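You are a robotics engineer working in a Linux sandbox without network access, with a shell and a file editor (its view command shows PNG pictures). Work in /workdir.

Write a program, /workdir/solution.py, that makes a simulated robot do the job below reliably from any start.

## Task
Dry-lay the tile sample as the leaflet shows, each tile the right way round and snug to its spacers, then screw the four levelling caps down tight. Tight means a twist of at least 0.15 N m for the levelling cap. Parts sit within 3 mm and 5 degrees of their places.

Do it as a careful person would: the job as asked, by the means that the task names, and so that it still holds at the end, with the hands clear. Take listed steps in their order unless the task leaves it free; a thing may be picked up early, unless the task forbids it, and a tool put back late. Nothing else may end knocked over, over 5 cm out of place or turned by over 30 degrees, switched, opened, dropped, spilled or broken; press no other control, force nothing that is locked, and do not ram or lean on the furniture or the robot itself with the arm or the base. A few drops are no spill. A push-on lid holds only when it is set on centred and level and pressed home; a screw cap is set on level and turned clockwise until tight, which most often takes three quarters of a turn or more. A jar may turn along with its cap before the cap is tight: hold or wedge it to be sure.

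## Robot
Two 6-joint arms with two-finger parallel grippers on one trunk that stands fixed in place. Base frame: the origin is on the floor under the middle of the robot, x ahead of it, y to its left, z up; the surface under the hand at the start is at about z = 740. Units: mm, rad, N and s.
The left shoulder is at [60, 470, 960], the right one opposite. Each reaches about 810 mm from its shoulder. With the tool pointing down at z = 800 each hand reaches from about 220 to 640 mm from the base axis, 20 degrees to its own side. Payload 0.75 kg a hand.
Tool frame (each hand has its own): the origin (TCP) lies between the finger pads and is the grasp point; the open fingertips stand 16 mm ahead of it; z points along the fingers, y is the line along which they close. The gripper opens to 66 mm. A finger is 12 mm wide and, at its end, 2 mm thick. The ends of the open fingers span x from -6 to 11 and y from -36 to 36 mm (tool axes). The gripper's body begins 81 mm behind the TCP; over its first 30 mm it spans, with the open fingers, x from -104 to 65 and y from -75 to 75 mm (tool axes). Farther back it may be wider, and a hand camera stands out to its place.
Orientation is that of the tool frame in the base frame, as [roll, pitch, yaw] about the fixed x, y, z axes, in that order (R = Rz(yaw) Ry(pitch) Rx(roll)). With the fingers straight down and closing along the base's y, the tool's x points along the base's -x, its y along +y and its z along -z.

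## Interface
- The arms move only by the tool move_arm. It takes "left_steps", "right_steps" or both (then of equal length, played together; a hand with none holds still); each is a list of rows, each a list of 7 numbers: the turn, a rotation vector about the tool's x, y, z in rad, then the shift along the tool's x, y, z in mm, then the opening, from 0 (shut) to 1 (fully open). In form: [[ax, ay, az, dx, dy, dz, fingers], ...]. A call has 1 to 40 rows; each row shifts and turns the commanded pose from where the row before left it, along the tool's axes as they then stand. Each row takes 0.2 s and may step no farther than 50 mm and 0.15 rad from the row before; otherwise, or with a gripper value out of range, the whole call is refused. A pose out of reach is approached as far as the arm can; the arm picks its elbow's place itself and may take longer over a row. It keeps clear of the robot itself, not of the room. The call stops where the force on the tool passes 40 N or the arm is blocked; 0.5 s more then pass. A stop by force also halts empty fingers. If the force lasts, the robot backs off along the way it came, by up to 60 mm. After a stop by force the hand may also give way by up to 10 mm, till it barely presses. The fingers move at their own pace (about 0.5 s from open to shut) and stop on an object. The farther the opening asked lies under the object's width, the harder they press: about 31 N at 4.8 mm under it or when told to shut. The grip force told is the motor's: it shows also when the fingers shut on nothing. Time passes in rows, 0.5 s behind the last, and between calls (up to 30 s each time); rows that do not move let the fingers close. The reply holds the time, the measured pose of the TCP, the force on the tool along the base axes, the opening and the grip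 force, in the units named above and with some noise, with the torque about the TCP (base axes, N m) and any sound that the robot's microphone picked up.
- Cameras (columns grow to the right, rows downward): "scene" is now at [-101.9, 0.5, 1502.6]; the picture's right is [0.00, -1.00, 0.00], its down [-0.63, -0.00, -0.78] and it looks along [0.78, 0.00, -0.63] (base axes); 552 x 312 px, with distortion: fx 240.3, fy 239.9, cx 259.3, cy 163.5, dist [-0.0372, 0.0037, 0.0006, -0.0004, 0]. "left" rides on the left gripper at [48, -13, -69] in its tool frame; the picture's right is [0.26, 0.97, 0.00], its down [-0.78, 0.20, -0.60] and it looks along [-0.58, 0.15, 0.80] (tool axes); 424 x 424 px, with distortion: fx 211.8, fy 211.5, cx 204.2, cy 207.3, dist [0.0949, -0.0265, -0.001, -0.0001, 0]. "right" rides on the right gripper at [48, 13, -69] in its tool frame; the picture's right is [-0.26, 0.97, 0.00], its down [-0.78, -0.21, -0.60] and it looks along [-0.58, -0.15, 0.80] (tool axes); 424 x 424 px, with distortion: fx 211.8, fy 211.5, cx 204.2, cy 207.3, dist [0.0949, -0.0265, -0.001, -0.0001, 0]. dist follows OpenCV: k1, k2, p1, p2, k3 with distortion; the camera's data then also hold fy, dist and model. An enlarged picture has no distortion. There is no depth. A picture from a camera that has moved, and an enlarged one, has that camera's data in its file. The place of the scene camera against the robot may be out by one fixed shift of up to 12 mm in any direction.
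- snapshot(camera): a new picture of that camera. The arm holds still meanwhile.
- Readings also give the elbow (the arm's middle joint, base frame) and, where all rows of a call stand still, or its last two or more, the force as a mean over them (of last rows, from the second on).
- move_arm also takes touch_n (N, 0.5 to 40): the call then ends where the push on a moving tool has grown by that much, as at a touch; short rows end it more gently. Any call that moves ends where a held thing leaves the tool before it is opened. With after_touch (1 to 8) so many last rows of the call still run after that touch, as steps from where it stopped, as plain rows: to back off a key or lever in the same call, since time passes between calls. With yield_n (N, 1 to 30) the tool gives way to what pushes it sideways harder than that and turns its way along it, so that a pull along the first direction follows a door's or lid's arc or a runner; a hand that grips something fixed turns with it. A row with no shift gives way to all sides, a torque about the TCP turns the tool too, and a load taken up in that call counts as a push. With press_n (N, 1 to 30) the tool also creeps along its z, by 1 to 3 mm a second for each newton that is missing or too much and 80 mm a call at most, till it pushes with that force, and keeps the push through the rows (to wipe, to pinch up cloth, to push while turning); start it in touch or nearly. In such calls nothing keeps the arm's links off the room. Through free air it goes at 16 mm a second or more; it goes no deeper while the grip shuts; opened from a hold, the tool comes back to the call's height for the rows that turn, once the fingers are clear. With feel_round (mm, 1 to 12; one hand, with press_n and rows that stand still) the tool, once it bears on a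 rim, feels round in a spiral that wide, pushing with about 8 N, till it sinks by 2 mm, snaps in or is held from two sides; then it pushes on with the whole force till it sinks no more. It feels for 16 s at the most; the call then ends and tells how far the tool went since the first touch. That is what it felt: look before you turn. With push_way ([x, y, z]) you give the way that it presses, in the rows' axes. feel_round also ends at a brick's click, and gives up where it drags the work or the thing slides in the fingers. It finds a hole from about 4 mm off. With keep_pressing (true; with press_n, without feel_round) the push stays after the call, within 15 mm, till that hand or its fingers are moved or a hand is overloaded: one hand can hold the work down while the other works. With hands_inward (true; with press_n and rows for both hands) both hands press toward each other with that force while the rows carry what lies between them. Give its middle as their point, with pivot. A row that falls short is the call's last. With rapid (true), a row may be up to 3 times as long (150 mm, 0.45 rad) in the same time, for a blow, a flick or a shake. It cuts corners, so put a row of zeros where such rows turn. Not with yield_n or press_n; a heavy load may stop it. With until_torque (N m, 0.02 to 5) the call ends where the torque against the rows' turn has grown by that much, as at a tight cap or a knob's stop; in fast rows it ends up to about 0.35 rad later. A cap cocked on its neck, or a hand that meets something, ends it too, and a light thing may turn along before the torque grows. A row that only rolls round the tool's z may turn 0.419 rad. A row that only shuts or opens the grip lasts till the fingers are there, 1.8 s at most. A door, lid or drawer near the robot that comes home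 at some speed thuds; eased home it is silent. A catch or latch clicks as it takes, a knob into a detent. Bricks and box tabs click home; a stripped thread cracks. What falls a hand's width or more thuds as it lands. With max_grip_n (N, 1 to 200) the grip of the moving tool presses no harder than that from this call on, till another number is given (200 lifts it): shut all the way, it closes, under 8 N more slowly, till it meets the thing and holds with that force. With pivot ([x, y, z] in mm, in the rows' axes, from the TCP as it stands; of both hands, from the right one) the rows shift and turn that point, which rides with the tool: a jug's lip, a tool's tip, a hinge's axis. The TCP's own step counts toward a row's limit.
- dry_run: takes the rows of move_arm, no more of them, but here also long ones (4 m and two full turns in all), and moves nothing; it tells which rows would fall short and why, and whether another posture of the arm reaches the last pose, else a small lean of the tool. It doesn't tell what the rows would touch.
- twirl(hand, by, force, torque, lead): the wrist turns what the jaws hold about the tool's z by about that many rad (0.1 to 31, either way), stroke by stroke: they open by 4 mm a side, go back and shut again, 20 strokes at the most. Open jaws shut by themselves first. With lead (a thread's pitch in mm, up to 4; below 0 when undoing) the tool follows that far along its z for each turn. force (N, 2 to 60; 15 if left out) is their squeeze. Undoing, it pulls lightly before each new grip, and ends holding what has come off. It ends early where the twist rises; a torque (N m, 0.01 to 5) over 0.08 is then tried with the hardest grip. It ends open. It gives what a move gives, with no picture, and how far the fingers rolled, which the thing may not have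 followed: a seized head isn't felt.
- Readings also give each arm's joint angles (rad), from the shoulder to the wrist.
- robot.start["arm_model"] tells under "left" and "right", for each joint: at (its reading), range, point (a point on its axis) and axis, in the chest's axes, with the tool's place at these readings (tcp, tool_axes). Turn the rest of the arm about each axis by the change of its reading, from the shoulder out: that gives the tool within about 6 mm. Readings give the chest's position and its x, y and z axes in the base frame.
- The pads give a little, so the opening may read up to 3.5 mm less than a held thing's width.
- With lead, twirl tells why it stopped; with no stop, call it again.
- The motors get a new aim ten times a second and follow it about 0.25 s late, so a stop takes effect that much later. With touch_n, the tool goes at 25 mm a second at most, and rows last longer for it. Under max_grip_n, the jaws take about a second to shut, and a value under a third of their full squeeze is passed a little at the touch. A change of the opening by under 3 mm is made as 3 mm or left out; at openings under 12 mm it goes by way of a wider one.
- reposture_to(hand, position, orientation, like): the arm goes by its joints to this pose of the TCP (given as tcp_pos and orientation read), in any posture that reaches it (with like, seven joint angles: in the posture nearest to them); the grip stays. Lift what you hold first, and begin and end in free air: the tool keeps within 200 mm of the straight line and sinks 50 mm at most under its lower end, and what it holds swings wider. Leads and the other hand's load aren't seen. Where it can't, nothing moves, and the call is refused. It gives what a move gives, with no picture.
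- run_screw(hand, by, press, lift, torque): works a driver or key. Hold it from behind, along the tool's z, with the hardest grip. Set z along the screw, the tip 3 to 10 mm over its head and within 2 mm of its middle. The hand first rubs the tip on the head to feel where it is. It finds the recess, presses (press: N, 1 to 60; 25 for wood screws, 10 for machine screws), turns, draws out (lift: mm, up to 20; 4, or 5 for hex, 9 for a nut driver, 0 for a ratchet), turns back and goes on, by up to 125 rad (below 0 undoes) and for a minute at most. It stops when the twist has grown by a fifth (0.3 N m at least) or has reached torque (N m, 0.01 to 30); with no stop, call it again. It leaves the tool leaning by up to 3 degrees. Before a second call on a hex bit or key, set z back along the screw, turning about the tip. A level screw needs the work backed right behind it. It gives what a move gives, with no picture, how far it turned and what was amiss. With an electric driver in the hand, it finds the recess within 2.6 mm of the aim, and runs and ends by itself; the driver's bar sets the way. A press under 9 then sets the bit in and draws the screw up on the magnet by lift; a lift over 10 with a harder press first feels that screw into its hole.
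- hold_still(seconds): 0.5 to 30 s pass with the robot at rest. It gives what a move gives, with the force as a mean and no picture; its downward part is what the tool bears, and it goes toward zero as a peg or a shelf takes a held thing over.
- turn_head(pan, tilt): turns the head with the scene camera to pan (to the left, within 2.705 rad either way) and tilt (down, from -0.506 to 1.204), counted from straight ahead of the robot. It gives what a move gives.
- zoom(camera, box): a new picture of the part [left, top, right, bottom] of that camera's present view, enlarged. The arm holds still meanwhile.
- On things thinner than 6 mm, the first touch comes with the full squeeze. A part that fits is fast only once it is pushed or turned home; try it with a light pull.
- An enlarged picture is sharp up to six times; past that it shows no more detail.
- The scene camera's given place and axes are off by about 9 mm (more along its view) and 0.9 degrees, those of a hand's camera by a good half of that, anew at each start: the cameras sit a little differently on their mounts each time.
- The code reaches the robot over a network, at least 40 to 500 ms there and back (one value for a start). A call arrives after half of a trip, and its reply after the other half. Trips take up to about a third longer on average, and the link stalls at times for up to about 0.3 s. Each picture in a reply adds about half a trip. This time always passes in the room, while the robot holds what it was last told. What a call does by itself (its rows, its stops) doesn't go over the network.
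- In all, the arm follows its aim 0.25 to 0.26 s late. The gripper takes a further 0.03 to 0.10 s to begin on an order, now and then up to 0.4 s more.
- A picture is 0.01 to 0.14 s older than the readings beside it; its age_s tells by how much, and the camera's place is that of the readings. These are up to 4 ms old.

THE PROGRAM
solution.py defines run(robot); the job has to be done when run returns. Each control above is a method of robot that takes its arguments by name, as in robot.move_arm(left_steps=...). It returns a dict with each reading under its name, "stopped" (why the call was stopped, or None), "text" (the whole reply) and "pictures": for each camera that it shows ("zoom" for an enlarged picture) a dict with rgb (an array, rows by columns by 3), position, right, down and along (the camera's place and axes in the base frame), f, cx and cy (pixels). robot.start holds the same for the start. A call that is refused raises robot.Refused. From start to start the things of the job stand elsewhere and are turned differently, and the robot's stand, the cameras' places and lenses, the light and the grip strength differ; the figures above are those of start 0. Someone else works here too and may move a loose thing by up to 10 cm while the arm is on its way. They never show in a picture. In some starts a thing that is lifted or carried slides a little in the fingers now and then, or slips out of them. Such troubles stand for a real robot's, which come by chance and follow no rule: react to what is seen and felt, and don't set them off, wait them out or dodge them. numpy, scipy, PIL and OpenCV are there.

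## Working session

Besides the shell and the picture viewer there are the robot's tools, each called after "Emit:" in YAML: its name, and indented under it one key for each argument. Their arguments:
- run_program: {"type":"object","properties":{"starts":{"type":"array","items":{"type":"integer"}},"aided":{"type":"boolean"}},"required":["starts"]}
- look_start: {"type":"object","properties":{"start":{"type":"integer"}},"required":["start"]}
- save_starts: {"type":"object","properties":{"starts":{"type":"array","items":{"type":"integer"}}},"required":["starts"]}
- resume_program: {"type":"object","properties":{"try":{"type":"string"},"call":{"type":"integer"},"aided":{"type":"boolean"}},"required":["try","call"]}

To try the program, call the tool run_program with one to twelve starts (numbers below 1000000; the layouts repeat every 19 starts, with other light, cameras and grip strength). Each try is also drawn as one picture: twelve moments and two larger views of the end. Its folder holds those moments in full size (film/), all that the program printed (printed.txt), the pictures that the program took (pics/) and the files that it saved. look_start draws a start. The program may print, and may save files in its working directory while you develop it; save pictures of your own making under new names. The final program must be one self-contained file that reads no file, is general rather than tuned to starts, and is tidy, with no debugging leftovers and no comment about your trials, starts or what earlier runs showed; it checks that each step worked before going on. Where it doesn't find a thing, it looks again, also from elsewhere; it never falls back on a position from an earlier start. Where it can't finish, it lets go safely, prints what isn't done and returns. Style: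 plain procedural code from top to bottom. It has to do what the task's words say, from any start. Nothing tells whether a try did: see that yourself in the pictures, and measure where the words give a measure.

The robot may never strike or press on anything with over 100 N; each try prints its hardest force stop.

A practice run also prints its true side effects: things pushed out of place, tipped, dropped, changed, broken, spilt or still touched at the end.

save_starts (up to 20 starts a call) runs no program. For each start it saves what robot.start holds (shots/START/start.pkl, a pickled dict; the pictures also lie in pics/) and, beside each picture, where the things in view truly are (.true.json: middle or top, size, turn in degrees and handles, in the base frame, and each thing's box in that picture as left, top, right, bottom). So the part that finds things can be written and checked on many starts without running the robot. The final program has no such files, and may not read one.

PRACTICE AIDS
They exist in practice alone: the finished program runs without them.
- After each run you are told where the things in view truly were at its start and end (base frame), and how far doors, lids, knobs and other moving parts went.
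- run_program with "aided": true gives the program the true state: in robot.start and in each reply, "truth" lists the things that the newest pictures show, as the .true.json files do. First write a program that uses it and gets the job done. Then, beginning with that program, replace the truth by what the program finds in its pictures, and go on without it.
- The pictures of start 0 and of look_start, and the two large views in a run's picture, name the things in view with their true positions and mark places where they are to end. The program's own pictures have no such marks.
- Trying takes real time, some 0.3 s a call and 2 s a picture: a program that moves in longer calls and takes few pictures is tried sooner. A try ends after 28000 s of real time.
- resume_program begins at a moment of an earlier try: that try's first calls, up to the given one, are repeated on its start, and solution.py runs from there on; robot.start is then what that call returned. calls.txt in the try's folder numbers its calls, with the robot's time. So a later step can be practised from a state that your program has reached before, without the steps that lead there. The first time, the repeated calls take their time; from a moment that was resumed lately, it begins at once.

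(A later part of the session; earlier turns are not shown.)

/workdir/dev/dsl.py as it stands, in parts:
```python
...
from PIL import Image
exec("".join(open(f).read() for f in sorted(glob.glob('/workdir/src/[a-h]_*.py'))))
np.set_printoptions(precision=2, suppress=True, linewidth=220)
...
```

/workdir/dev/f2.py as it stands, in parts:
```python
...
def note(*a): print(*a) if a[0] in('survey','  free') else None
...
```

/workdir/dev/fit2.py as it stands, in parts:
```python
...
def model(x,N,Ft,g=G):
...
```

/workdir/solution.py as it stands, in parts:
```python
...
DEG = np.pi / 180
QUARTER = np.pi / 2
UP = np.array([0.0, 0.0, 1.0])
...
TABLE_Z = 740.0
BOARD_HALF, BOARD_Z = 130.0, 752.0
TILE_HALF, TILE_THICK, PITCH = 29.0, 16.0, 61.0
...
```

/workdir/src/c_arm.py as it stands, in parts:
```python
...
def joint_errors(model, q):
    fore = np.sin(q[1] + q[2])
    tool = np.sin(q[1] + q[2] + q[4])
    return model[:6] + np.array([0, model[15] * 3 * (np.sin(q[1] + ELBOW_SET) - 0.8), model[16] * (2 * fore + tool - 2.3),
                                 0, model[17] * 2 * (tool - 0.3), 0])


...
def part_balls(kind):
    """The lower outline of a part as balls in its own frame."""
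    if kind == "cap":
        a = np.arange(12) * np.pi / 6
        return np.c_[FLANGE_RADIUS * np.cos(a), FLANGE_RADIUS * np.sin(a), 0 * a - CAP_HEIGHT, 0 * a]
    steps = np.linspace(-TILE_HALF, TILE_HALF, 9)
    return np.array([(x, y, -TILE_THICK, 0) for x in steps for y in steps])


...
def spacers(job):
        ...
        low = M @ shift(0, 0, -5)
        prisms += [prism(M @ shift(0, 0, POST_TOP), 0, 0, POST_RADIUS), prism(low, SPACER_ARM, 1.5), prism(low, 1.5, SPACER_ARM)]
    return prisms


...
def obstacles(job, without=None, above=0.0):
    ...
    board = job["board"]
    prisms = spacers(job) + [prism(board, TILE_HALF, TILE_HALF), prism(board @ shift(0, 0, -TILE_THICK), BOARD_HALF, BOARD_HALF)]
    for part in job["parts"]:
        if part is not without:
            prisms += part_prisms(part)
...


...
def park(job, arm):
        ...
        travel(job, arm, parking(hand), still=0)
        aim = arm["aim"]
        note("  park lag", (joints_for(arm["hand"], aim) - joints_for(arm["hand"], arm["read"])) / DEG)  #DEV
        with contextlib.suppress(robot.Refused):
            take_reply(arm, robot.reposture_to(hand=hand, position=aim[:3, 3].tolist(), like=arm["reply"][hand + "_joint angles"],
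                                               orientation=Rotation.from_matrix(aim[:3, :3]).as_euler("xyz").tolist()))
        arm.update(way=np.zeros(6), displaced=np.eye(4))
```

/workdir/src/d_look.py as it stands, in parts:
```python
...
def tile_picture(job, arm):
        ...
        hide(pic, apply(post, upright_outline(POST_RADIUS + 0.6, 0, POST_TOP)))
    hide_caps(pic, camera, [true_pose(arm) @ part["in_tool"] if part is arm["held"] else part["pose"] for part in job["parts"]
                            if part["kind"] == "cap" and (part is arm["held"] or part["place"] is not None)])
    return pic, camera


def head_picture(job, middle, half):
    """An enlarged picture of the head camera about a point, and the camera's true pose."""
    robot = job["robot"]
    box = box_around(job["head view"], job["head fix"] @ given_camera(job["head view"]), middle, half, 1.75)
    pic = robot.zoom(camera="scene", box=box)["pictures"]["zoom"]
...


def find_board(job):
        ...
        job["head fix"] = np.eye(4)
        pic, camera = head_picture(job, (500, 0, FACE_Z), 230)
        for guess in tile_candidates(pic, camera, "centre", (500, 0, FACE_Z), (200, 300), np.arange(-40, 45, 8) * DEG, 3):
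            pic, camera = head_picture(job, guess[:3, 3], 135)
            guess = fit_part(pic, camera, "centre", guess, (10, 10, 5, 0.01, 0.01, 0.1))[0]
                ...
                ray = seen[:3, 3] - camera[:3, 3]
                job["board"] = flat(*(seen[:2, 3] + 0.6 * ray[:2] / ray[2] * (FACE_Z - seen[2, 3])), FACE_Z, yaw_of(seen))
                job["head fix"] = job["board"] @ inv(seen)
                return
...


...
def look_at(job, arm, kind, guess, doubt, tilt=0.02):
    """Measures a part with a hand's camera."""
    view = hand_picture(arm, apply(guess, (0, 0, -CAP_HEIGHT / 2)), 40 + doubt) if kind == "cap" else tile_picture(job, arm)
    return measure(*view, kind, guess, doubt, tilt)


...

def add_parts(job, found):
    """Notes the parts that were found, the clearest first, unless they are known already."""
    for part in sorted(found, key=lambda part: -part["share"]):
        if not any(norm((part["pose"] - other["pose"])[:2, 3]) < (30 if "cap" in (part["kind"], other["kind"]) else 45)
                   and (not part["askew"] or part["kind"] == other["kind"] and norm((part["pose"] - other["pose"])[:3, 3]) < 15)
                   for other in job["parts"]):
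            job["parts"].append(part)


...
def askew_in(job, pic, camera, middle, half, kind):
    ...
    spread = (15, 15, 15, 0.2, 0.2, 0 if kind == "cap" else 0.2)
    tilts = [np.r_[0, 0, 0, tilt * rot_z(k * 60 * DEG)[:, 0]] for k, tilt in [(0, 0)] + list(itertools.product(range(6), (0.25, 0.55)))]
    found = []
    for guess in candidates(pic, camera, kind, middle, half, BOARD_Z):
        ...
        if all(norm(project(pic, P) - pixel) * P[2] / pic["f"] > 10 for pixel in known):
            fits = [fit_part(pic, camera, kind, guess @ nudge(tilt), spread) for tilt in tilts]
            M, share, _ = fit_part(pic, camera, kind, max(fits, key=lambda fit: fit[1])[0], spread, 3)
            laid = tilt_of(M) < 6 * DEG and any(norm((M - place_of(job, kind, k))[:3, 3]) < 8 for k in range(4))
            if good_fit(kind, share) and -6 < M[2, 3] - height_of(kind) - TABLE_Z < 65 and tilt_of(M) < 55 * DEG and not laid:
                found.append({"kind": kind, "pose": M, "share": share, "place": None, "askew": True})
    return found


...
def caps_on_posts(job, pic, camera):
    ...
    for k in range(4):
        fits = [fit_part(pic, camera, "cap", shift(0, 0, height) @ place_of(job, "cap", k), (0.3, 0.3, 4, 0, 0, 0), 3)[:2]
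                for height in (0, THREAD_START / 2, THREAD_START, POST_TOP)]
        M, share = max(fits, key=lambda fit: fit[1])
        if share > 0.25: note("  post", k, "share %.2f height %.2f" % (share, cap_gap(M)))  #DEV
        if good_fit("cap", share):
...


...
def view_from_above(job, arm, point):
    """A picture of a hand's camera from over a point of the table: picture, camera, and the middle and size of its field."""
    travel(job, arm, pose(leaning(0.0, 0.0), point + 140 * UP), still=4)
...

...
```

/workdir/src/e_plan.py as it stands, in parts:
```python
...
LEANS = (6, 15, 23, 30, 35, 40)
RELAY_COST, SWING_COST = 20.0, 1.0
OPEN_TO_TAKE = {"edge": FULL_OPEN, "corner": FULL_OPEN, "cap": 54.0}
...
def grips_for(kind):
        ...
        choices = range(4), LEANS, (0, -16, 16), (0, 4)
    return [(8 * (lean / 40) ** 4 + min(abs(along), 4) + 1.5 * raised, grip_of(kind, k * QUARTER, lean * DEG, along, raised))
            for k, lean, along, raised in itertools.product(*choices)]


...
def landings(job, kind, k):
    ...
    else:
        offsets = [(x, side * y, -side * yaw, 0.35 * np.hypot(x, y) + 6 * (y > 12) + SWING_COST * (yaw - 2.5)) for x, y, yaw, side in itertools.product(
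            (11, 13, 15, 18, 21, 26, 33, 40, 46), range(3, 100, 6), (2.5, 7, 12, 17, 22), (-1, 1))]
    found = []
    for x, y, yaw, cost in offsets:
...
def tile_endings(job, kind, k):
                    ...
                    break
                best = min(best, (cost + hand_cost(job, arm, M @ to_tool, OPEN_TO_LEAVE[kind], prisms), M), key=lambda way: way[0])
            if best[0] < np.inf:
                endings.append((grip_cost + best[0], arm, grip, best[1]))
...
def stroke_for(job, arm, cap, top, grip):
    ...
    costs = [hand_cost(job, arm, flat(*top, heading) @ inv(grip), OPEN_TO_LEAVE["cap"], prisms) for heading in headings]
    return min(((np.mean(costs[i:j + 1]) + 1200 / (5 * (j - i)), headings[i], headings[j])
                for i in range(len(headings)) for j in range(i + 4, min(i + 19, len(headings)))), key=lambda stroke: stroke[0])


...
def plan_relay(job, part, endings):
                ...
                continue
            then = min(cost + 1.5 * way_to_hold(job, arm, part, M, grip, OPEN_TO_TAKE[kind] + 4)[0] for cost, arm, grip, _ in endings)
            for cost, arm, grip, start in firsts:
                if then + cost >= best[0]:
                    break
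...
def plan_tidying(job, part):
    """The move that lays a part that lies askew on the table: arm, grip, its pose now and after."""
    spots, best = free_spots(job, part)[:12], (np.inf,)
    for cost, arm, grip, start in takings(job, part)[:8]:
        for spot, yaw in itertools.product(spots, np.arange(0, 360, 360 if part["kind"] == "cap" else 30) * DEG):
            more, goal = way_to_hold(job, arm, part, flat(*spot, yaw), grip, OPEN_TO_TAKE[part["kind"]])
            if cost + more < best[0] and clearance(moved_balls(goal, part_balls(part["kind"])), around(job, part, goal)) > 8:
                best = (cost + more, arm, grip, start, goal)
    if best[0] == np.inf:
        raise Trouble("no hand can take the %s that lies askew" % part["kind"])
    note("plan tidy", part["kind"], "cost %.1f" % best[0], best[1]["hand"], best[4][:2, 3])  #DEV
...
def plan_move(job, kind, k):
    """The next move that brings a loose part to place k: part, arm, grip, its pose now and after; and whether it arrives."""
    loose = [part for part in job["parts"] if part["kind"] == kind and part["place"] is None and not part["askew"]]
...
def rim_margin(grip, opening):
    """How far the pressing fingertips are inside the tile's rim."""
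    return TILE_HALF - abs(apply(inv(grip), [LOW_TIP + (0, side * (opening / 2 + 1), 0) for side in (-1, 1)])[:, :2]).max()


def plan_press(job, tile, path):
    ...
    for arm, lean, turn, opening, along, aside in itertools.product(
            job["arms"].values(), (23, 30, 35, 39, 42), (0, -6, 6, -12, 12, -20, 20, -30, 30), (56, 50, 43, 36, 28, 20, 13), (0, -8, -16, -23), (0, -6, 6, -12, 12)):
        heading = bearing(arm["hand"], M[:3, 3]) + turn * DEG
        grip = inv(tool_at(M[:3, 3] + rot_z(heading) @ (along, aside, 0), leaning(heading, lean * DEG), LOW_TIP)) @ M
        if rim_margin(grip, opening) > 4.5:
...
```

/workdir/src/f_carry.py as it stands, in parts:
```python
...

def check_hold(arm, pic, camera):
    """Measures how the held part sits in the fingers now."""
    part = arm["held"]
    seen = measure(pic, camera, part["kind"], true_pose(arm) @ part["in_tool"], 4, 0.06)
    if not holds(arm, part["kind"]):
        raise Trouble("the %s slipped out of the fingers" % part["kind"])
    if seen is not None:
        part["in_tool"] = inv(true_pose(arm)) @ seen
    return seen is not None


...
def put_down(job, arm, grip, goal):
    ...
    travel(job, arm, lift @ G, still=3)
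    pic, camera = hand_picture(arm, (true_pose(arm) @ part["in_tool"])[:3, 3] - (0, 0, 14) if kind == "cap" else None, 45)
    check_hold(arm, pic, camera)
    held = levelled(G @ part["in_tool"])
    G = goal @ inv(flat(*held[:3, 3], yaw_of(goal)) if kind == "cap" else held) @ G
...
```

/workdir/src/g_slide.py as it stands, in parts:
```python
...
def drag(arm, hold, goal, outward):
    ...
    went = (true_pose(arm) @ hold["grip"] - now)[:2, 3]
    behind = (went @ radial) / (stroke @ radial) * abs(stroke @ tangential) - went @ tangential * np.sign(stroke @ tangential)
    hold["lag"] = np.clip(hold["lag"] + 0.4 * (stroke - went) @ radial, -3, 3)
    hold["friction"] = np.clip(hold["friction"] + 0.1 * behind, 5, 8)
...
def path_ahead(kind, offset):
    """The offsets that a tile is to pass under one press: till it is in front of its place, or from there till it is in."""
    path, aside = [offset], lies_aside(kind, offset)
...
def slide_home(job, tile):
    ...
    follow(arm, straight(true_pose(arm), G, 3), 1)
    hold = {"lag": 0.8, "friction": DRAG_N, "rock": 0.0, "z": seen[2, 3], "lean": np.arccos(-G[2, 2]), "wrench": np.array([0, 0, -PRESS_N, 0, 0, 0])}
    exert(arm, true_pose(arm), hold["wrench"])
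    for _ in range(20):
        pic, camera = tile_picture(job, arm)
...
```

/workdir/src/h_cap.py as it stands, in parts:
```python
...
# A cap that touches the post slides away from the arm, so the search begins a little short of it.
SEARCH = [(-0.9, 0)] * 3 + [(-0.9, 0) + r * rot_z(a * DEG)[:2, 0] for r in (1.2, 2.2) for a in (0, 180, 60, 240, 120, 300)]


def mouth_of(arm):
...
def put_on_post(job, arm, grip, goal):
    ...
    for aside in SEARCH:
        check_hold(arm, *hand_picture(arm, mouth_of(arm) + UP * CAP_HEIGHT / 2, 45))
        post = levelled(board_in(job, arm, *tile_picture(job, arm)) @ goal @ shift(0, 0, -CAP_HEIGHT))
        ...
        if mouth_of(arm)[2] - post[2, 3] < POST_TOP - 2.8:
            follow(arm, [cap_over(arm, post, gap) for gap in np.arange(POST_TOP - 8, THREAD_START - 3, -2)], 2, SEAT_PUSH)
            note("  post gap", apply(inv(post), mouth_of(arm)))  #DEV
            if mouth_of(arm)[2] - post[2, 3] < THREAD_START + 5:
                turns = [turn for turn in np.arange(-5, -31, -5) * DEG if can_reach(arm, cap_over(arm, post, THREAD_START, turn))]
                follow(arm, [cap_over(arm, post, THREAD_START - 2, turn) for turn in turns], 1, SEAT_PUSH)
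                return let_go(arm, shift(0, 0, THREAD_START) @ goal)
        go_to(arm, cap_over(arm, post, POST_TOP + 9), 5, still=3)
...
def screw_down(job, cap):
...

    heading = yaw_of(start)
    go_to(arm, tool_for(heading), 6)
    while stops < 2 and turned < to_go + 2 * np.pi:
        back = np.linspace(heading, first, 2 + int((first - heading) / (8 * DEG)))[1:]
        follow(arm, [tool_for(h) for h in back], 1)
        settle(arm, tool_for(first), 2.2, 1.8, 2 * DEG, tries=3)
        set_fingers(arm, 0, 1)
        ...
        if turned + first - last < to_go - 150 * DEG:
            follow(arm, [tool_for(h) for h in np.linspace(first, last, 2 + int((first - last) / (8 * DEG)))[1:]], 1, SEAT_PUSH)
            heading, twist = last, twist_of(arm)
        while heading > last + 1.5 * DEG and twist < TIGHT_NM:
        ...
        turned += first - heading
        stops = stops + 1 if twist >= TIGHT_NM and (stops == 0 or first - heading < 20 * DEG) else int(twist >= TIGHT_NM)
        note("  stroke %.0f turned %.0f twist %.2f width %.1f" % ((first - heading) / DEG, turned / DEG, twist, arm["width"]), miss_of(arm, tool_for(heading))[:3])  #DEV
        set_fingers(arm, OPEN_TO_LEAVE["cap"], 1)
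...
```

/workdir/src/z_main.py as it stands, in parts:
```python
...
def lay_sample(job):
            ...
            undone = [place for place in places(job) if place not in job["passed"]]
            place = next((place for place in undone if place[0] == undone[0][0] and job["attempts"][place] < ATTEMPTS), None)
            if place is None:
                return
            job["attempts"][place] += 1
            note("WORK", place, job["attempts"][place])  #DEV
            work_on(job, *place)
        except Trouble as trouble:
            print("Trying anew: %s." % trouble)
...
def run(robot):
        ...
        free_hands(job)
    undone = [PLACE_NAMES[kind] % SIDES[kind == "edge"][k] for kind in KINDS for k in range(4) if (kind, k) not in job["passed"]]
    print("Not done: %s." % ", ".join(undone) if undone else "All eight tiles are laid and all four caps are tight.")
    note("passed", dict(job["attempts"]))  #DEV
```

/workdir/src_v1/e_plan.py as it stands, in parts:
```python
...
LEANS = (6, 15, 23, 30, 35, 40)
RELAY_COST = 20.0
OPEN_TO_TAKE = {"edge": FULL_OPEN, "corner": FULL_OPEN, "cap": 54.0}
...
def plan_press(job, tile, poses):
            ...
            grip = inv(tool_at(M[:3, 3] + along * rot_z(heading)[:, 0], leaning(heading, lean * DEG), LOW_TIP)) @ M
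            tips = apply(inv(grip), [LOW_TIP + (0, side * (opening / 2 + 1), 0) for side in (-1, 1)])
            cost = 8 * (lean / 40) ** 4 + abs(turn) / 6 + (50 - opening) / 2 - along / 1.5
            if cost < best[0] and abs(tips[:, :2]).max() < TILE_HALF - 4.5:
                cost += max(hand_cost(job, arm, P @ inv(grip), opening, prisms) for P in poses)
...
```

```bash
cd /workdir && cat > /tmp/wrap.py <<'E'
def sub(f, pairs):
    p='/workdir/src/'+f; s=open(p).read()
    for a,b in pairs:
        assert s.count(a)==1,(f,a,s.count(a))
        s=s.replace(a,b)
    open(p,'w').write(s)
sub('c_arm.py',[
('''    fore = np.sin(q[1] + q[2])
    tool = np.sin(q[1] + q[2] + q[4])
    return model[:6] + np.array([0, model[15] * 3 * (np.sin(q[1] + ELBOW_SET) - 0.8), model[16] * (2 * fore + tool - 2.3),
                                 0, model[17] * 2 * (tool - 0.3), 0])
''','''    upper, fore, tool = np.sin([q[1] + ELBOW_SET, q[1] + q[2], q[1] + q[2] + q[4]])
    bends = model[15:18] * (3 * (upper - 0.8), 2 * fore + tool - 2.3, 2 * (tool - 0.3))
    return model[:6] + (0, bends[0], bends[1], 0, bends[2], 0)
'''),
('''        prisms += [prism(M @ shift(0, 0, POST_TOP), 0, 0, POST_RADIUS), prism(low, SPACER_ARM, 1.5), prism(low, 1.5, SPACER_ARM)]
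''','''        prisms += [prism(M @ shift(0, 0, POST_TOP), 0, 0, POST_RADIUS),
                   prism(low, SPACER_ARM, 1.5), prism(low, 1.5, SPACER_ARM)]
'''),
('''    prisms = spacers(job) + [prism(board, TILE_HALF, TILE_HALF), prism(board @ shift(0, 0, -TILE_THICK), BOARD_HALF, BOARD_HALF)]
''','''    prisms = spacers(job) + [prism(board, TILE_HALF, TILE_HALF),
                             prism(board @ shift(0, 0, -TILE_THICK), BOARD_HALF, BOARD_HALF)]
'''),
('''        aim = arm["aim"]
        note("  park lag", (joints_for(arm["hand"], aim) - joints_for(arm["hand"], arm["read"])) / DEG)  #DEV
        with contextlib.suppress(robot.Refused):
            take_reply(arm, robot.reposture_to(hand=hand, position=aim[:3, 3].tolist(), like=arm["reply"][hand + "_joint angles"],
                                               orientation=Rotation.from_matrix(aim[:3, :3]).as_euler("xyz").tolist()))
''','''        position, angles = arm["aim"][:3, 3], Rotation.from_matrix(arm["aim"][:3, :3]).as_euler("xyz")
        with contextlib.suppress(robot.Refused):
            take_reply(arm, robot.reposture_to(hand=hand, position=position.tolist(), orientation=angles.tolist(),
                                               like=arm["reply"][hand + "_joint angles"]))
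'''),
])
sub('d_look.py',[
('''    hide_caps(pic, camera, [true_pose(arm) @ part["in_tool"] if part is arm["held"] else part["pose"] for part in job["parts"]
                            if part["kind"] == "cap" and (part is arm["held"] or part["place"] is not None)])
''','''    caps = [part for part in job["parts"] if part["kind"] == "cap"]
    hide_caps(pic, camera, [cap["pose"] for cap in caps if cap["place"] is not None]
              + [true_pose(arm) @ cap["in_tool"] for cap in caps if cap is arm["held"]])
'''),
('''    robot = job["robot"]
    for pan, tilt in''','''    robot, ahead = job["robot"], (500, 0, FACE_Z)
    for pan, tilt in'''),
('''        pic, camera = head_picture(job, (500, 0, FACE_Z), 230)
        for guess in tile_candidates(pic, camera, "centre", (500, 0, FACE_Z), (200, 300), np.arange(-40, 45, 8) * DEG, 3):
''','''        pic, camera = head_picture(job, ahead, 230)
        for guess in tile_candidates(pic, camera, "centre", ahead, (200, 300), np.arange(-40, 45, 8) * DEG, 3):
'''),
('''                job["board"] = flat(*(seen[:2, 3] + 0.6 * ray[:2] / ray[2] * (FACE_Z - seen[2, 3])), FACE_Z, yaw_of(seen))
''','''                x, y = seen[:2, 3] + 0.6 * ray[:2] / ray[2] * (FACE_Z - seen[2, 3])
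                job["board"] = flat(x, y, FACE_Z, yaw_of(seen))
'''),
('''    view = hand_picture(arm, apply(guess, (0, 0, -CAP_HEIGHT / 2)), 40 + doubt) if kind == "cap" else tile_picture(job, arm)
    return measure(*view, kind, guess, doubt, tilt)
''','''    if kind == "cap":
        pic, camera = hand_picture(arm, apply(guess, (0, 0, -CAP_HEIGHT / 2)), 40 + doubt)
    else:
        pic, camera = tile_picture(job, arm)
    return measure(pic, camera, kind, guess, doubt, tilt)
'''),
('''def add_parts(job, found):
    """Notes the parts that were found, the clearest first, unless they are known already."""
    for part in sorted(found, key=lambda part: -part["share"]):
        if not any(norm((part["pose"] - other["pose"])[:2, 3]) < (30 if "cap" in (part["kind"], other["kind"]) else 45)
                   and (not part["askew"] or part["kind"] == other["kind"] and norm((part["pose"] - other["pose"])[:3, 3]) < 15)
                   for other in job["parts"]):
''','''def excluded_by(other, part):
    """Whether a known part leaves no room for another; only one that lies askew may overlap it."""
    apart = (part["pose"] - other["pose"])[:3, 3]
    if part["askew"]:
        return part["kind"] == other["kind"] and norm(apart) < 15
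    return norm(apart[:2]) < (30 if "cap" in (part["kind"], other["kind"]) else 45)


def add_parts(job, found):
    """Notes the parts that were found, the clearest first, unless they are known already."""
    for part in sorted(found, key=lambda part: -part["share"]):
        if not any(excluded_by(other, part) for other in job["parts"]):
'''),
('''    tilts = [np.r_[0, 0, 0, tilt * rot_z(k * 60 * DEG)[:, 0]] for k, tilt in [(0, 0)] + list(itertools.product(range(6), (0.25, 0.55)))]
''','''    tilts = [np.zeros(3)] + [tilt * rot_z(k * 60 * DEG)[:, 0] for k in range(6) for tilt in (0.25, 0.55)]
'''),
('guess @ nudge(tilt), spread)','guess @ nudge(np.r_[0, 0, 0, tilt]), spread)'),
('''            if good_fit(kind, share) and -6 < M[2, 3] - height_of(kind) - TABLE_Z < 65 and tilt_of(M) < 55 * DEG and not laid:
''','''            plausible = -6 < M[2, 3] - height_of(kind) - TABLE_Z < 65 and tilt_of(M) < 55 * DEG
            if good_fit(kind, share) and plausible and not laid:
'''),
('''        fits = [fit_part(pic, camera, "cap", shift(0, 0, height) @ place_of(job, "cap", k), (0.3, 0.3, 4, 0, 0, 0), 3)[:2]
                for height in (0, THREAD_START / 2, THREAD_START, POST_TOP)]
        M, share = max(fits, key=lambda fit: fit[1])
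''','''        guesses = [shift(0, 0, gap) @ place_of(job, "cap", k) for gap in (0, THREAD_START / 2, THREAD_START, POST_TOP)]
        fits = [fit_part(pic, camera, "cap", guess, (0.3, 0.3, 4, 0, 0, 0), 3) for guess in guesses]
        M, share, _ = max(fits, key=lambda fit: fit[1])
'''),
('''"""A picture of a hand's camera from over a point of the table: picture, camera, and the middle and size of its field."""''',
 '''"""A hand's picture from over a point of the table, its camera, and the middle and size of what it covers."""'''),
])
sub('e_plan.py',[
('''    return [(8 * (lean / 40) ** 4 + min(abs(along), 4) + 1.5 * raised, grip_of(kind, k * QUARTER, lean * DEG, along, raised))
''','''    return [(8 * (lean / 40) ** 4 + min(abs(along), 4) + 1.5 * raised,
             grip_of(kind, k * QUARTER, lean * DEG, along, raised))
'''),
('''        offsets = [(x, side * y, -side * yaw, 0.35 * np.hypot(x, y) + 6 * (y > 12) + SWING_COST * (yaw - 2.5)) for x, y, yaw, side in itertools.product(
            (11, 13, 15, 18, 21, 26, 33, 40, 46), range(3, 100, 6), (2.5, 7, 12, 17, 22), (-1, 1))]
''','''        outs = (11, 13, 15, 18, 21, 26, 33, 40, 46)
        offsets = [(x, side * y, -side * yaw, 0.35 * np.hypot(x, y) + 6 * (y > 12) + yaw - 2.5)
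                   for x, y, yaw, side in itertools.product(outs, range(3, 100, 6), (2.5, 7, 12, 17, 22), (-1, 1))]
'''),
('RELAY_COST, SWING_COST = 20.0, 1.0','RELAY_COST = 20.0'),
('''                best = min(best, (cost + hand_cost(job, arm, M @ to_tool, OPEN_TO_LEAVE[kind], prisms), M), key=lambda way: way[0])
''','''                cost += hand_cost(job, arm, M @ to_tool, OPEN_TO_LEAVE[kind], prisms)
                if cost < best[0]:
                    best = (cost, M)
'''),
('''    return min(((np.mean(costs[i:j + 1]) + 1200 / (5 * (j - i)), headings[i], headings[j])
                for i in range(len(headings)) for j in range(i + 4, min(i + 19, len(headings)))), key=lambda stroke: stroke[0])
''','''    strokes = [(np.mean(costs[i:j + 1]) + 240 / (j - i), headings[i], headings[j])
               for i in range(len(headings)) for j in range(i + 4, min(i + 19, len(headings)))]
    return min(strokes, key=lambda stroke: stroke[0])
'''),
('''            then = min(cost + 1.5 * way_to_hold(job, arm, part, M, grip, OPEN_TO_TAKE[kind] + 4)[0] for cost, arm, grip, _ in endings)
''','''            then = min(cost + 1.5 * way_to_hold(job, arm, part, M, grip, OPEN_TO_TAKE[kind] + 4)[0]
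                       for cost, arm, grip, _ in endings)
'''),
('''    spots, best = free_spots(job, part)[:12], (np.inf,)
    for cost, arm, grip, start in takings(job, part)[:8]:
        for spot, yaw in itertools.product(spots, np.arange(0, 360, 360 if part["kind"] == "cap" else 30) * DEG):
            more, goal = way_to_hold(job, arm, part, flat(*spot, yaw), grip, OPEN_TO_TAKE[part["kind"]])
            if cost + more < best[0] and clearance(moved_balls(goal, part_balls(part["kind"])), around(job, part, goal)) > 8:
''','''    kind, spots, best = part["kind"], free_spots(job, part)[:12], (np.inf,)
    for cost, arm, grip, start in takings(job, part)[:8]:
        for spot, yaw in itertools.product(spots, np.arange(0, 360, 360 if kind == "cap" else 30) * DEG):
            more, goal = way_to_hold(job, arm, part, flat(*spot, yaw), grip, OPEN_TO_TAKE[kind])
            if cost + more < best[0] and clearance(moved_balls(goal, part_balls(kind)), around(job, part, goal)) > 8:
'''),
('''that lies askew" % part["kind"])''','''that lies askew" % kind)'''),
('''"""The next move that brings a loose part to place k: part, arm, grip, its pose now and after; and whether it arrives."""''',
 '''"""The next move of a loose part towards place k: part, arm, grip, its pose now and after, whether it arrives."""'''),
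('''    return TILE_HALF - abs(apply(inv(grip), [LOW_TIP + (0, side * (opening / 2 + 1), 0) for side in (-1, 1)])[:, :2]).max()
''','''    tips = apply(inv(grip), [LOW_TIP + (0, side * (opening / 2 + 1), 0) for side in (-1, 1)])
    return TILE_HALF - abs(tips[:, :2]).max()
'''),
('''            job["arms"].values(), (23, 30, 35, 39, 42), (0, -6, 6, -12, 12, -20, 20, -30, 30), (56, 50, 43, 36, 28, 20, 13), (0, -8, -16, -23), (0, -6, 6, -12, 12)):
''','''            job["arms"].values(), (23, 30, 35, 39, 42), (0, -6, 6, -12, 12, -20, 20, -30, 30),
            (56, 50, 43, 36, 28, 20, 13), (0, -8, -16, -23), (0, -6, 6, -12, 12)):
'''),
])
sub('f_carry.py',[
('''    pic, camera = hand_picture(arm, (true_pose(arm) @ part["in_tool"])[:3, 3] - (0, 0, 14) if kind == "cap" else None, 45)
    check_hold(arm, pic, camera)
''','''    check_hold(arm)
'''),
('''def check_hold(arm, pic, camera):
    """Measures how the held part sits in the fingers now."""
    part = arm["held"]
    seen = measure(pic, camera, part["kind"], true_pose(arm) @ part["in_tool"], 4, 0.06)
''','''def check_hold(arm):
    """Measures how the held part sits in the fingers now."""
    part = arm["held"]
    M = true_pose(arm) @ part["in_tool"]
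    pic, camera = hand_picture(arm, apply(M, (0, 0, -CAP_HEIGHT / 2)) if part["kind"] == "cap" else None, 45)
    seen = measure(pic, camera, part["kind"], M, 4, 0.06)
'''),
('''        part["in_tool"] = inv(true_pose(arm)) @ seen
    return seen is not None
''','''        part["in_tool"] = inv(true_pose(arm)) @ seen
'''),
])
sub('g_slide.py',[
('''    behind = (went @ radial) / (stroke @ radial) * abs(stroke @ tangential) - went @ tangential * np.sign(stroke @ tangential)
''','''    due = stroke * (went @ radial) / (stroke @ radial)
    behind = (due - went) @ tangential * np.sign(stroke @ tangential)
'''),
('''"""The offsets that a tile is to pass under one press: till it is in front of its place, or from there till it is in."""''',
 '''"""The offsets that a tile is to pass under one press: up to the front of its place, or from there right in."""'''),
('''    hold = {"lag": 0.8, "friction": DRAG_N, "rock": 0.0, "z": seen[2, 3], "lean": np.arccos(-G[2, 2]), "wrench": np.array([0, 0, -PRESS_N, 0, 0, 0])}
''','''    hold = {"lag": 0.8, "friction": DRAG_N, "rock": 0.0, "z": seen[2, 3], "lean": np.arccos(-G[2, 2]),
            "wrench": np.array([0, 0, -PRESS_N, 0, 0, 0])}
'''),
])
sub('h_cap.py',[
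('''SEARCH = [(-0.9, 0)] * 3 + [(-0.9, 0) + r * rot_z(a * DEG)[:2, 0] for r in (1.2, 2.2) for a in (0, 180, 60, 240, 120, 300)]
''','''SEARCH = [(-0.9, 0)] * 3 + [(-0.9, 0) + r * rot_z(a * DEG)[:2, 0]
                            for r in (1.2, 2.2) for a in (0, 180, 60, 240, 120, 300)]
'''),
('''check_hold(arm, *hand_picture(arm, mouth_of(arm) + UP * CAP_HEIGHT / 2, 45))''','check_hold(arm)'),
('''            follow(arm, [cap_over(arm, post, gap) for gap in np.arange(POST_TOP - 8, THREAD_START - 3, -2)], 2, SEAT_PUSH)
''','''            down = [cap_over(arm, post, gap) for gap in np.arange(POST_TOP - 8, THREAD_START - 3, -2)]
            follow(arm, down, 2, SEAT_PUSH)
'''),
('''                turns = [turn for turn in np.arange(-5, -31, -5) * DEG if can_reach(arm, cap_over(arm, post, THREAD_START, turn))]
''','''                turns = [turn for turn in np.arange(-5, -31, -5) * DEG
                         if can_reach(arm, cap_over(arm, post, THREAD_START, turn))]
'''),
('''        back = np.linspace(heading, first, 2 + int((first - heading) / (8 * DEG)))[1:]
        follow(arm, [tool_for(h) for h in back], 1)
''','''        follow(arm, sweep(heading, first), 1)
'''),
('''            follow(arm, [tool_for(h) for h in np.linspace(first, last, 2 + int((first - last) / (8 * DEG)))[1:]], 1, SEAT_PUSH)
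''','''            follow(arm, sweep(first, last), 1, SEAT_PUSH)
'''),
('''    heading = yaw_of(start)
''','''    def sweep(a, b):
        return [tool_for(heading) for heading in np.linspace(a, b, 2 + int(abs(b - a) / (8 * DEG)))[1:]]

    heading = yaw_of(start)
'''),
('''        stops = stops + 1 if twist >= TIGHT_NM and (stops == 0 or first - heading < 20 * DEG) else int(twist >= TIGHT_NM)
''','''        stops = 0 if twist < TIGHT_NM else stops + 1 if first - heading < 20 * DEG else 1
'''),
])
sub('z_main.py',[
('''            place = next((place for place in undone if place[0] == undone[0][0] and job["attempts"][place] < ATTEMPTS), None)
            if place is None:
                return
            job["attempts"][place] += 1
            note("WORK", place, job["attempts"][place])  #DEV
            work_on(job, *place)
''','''            due = [place for place in undone if place[0] == undone[0][0] and job["attempts"][place] < ATTEMPTS]
            if not due:
                return
            job["attempts"][due[0]] += 1
            note("WORK", due[0], job["attempts"][due[0]])  #DEV
            work_on(job, *due[0])
'''),
('''    undone = [PLACE_NAMES[kind] % SIDES[kind == "edge"][k] for kind in KINDS for k in range(4) if (kind, k) not in job["passed"]]
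''','''    undone = [PLACE_NAMES[kind] % SIDES[kind == "edge"][k]
              for kind in KINDS for k in range(4) if (kind, k) not in job["passed"]]
'''),
])
E
cp -r src src_v7 && python3 /tmp/wrap.py && ./final.sh && cp solution.py final_a.py && ./build.sh dev/r2.py
```

```text
unused top: []
1844 lines; longest [120, 120, 120, 120, 120] over 120: 0
```

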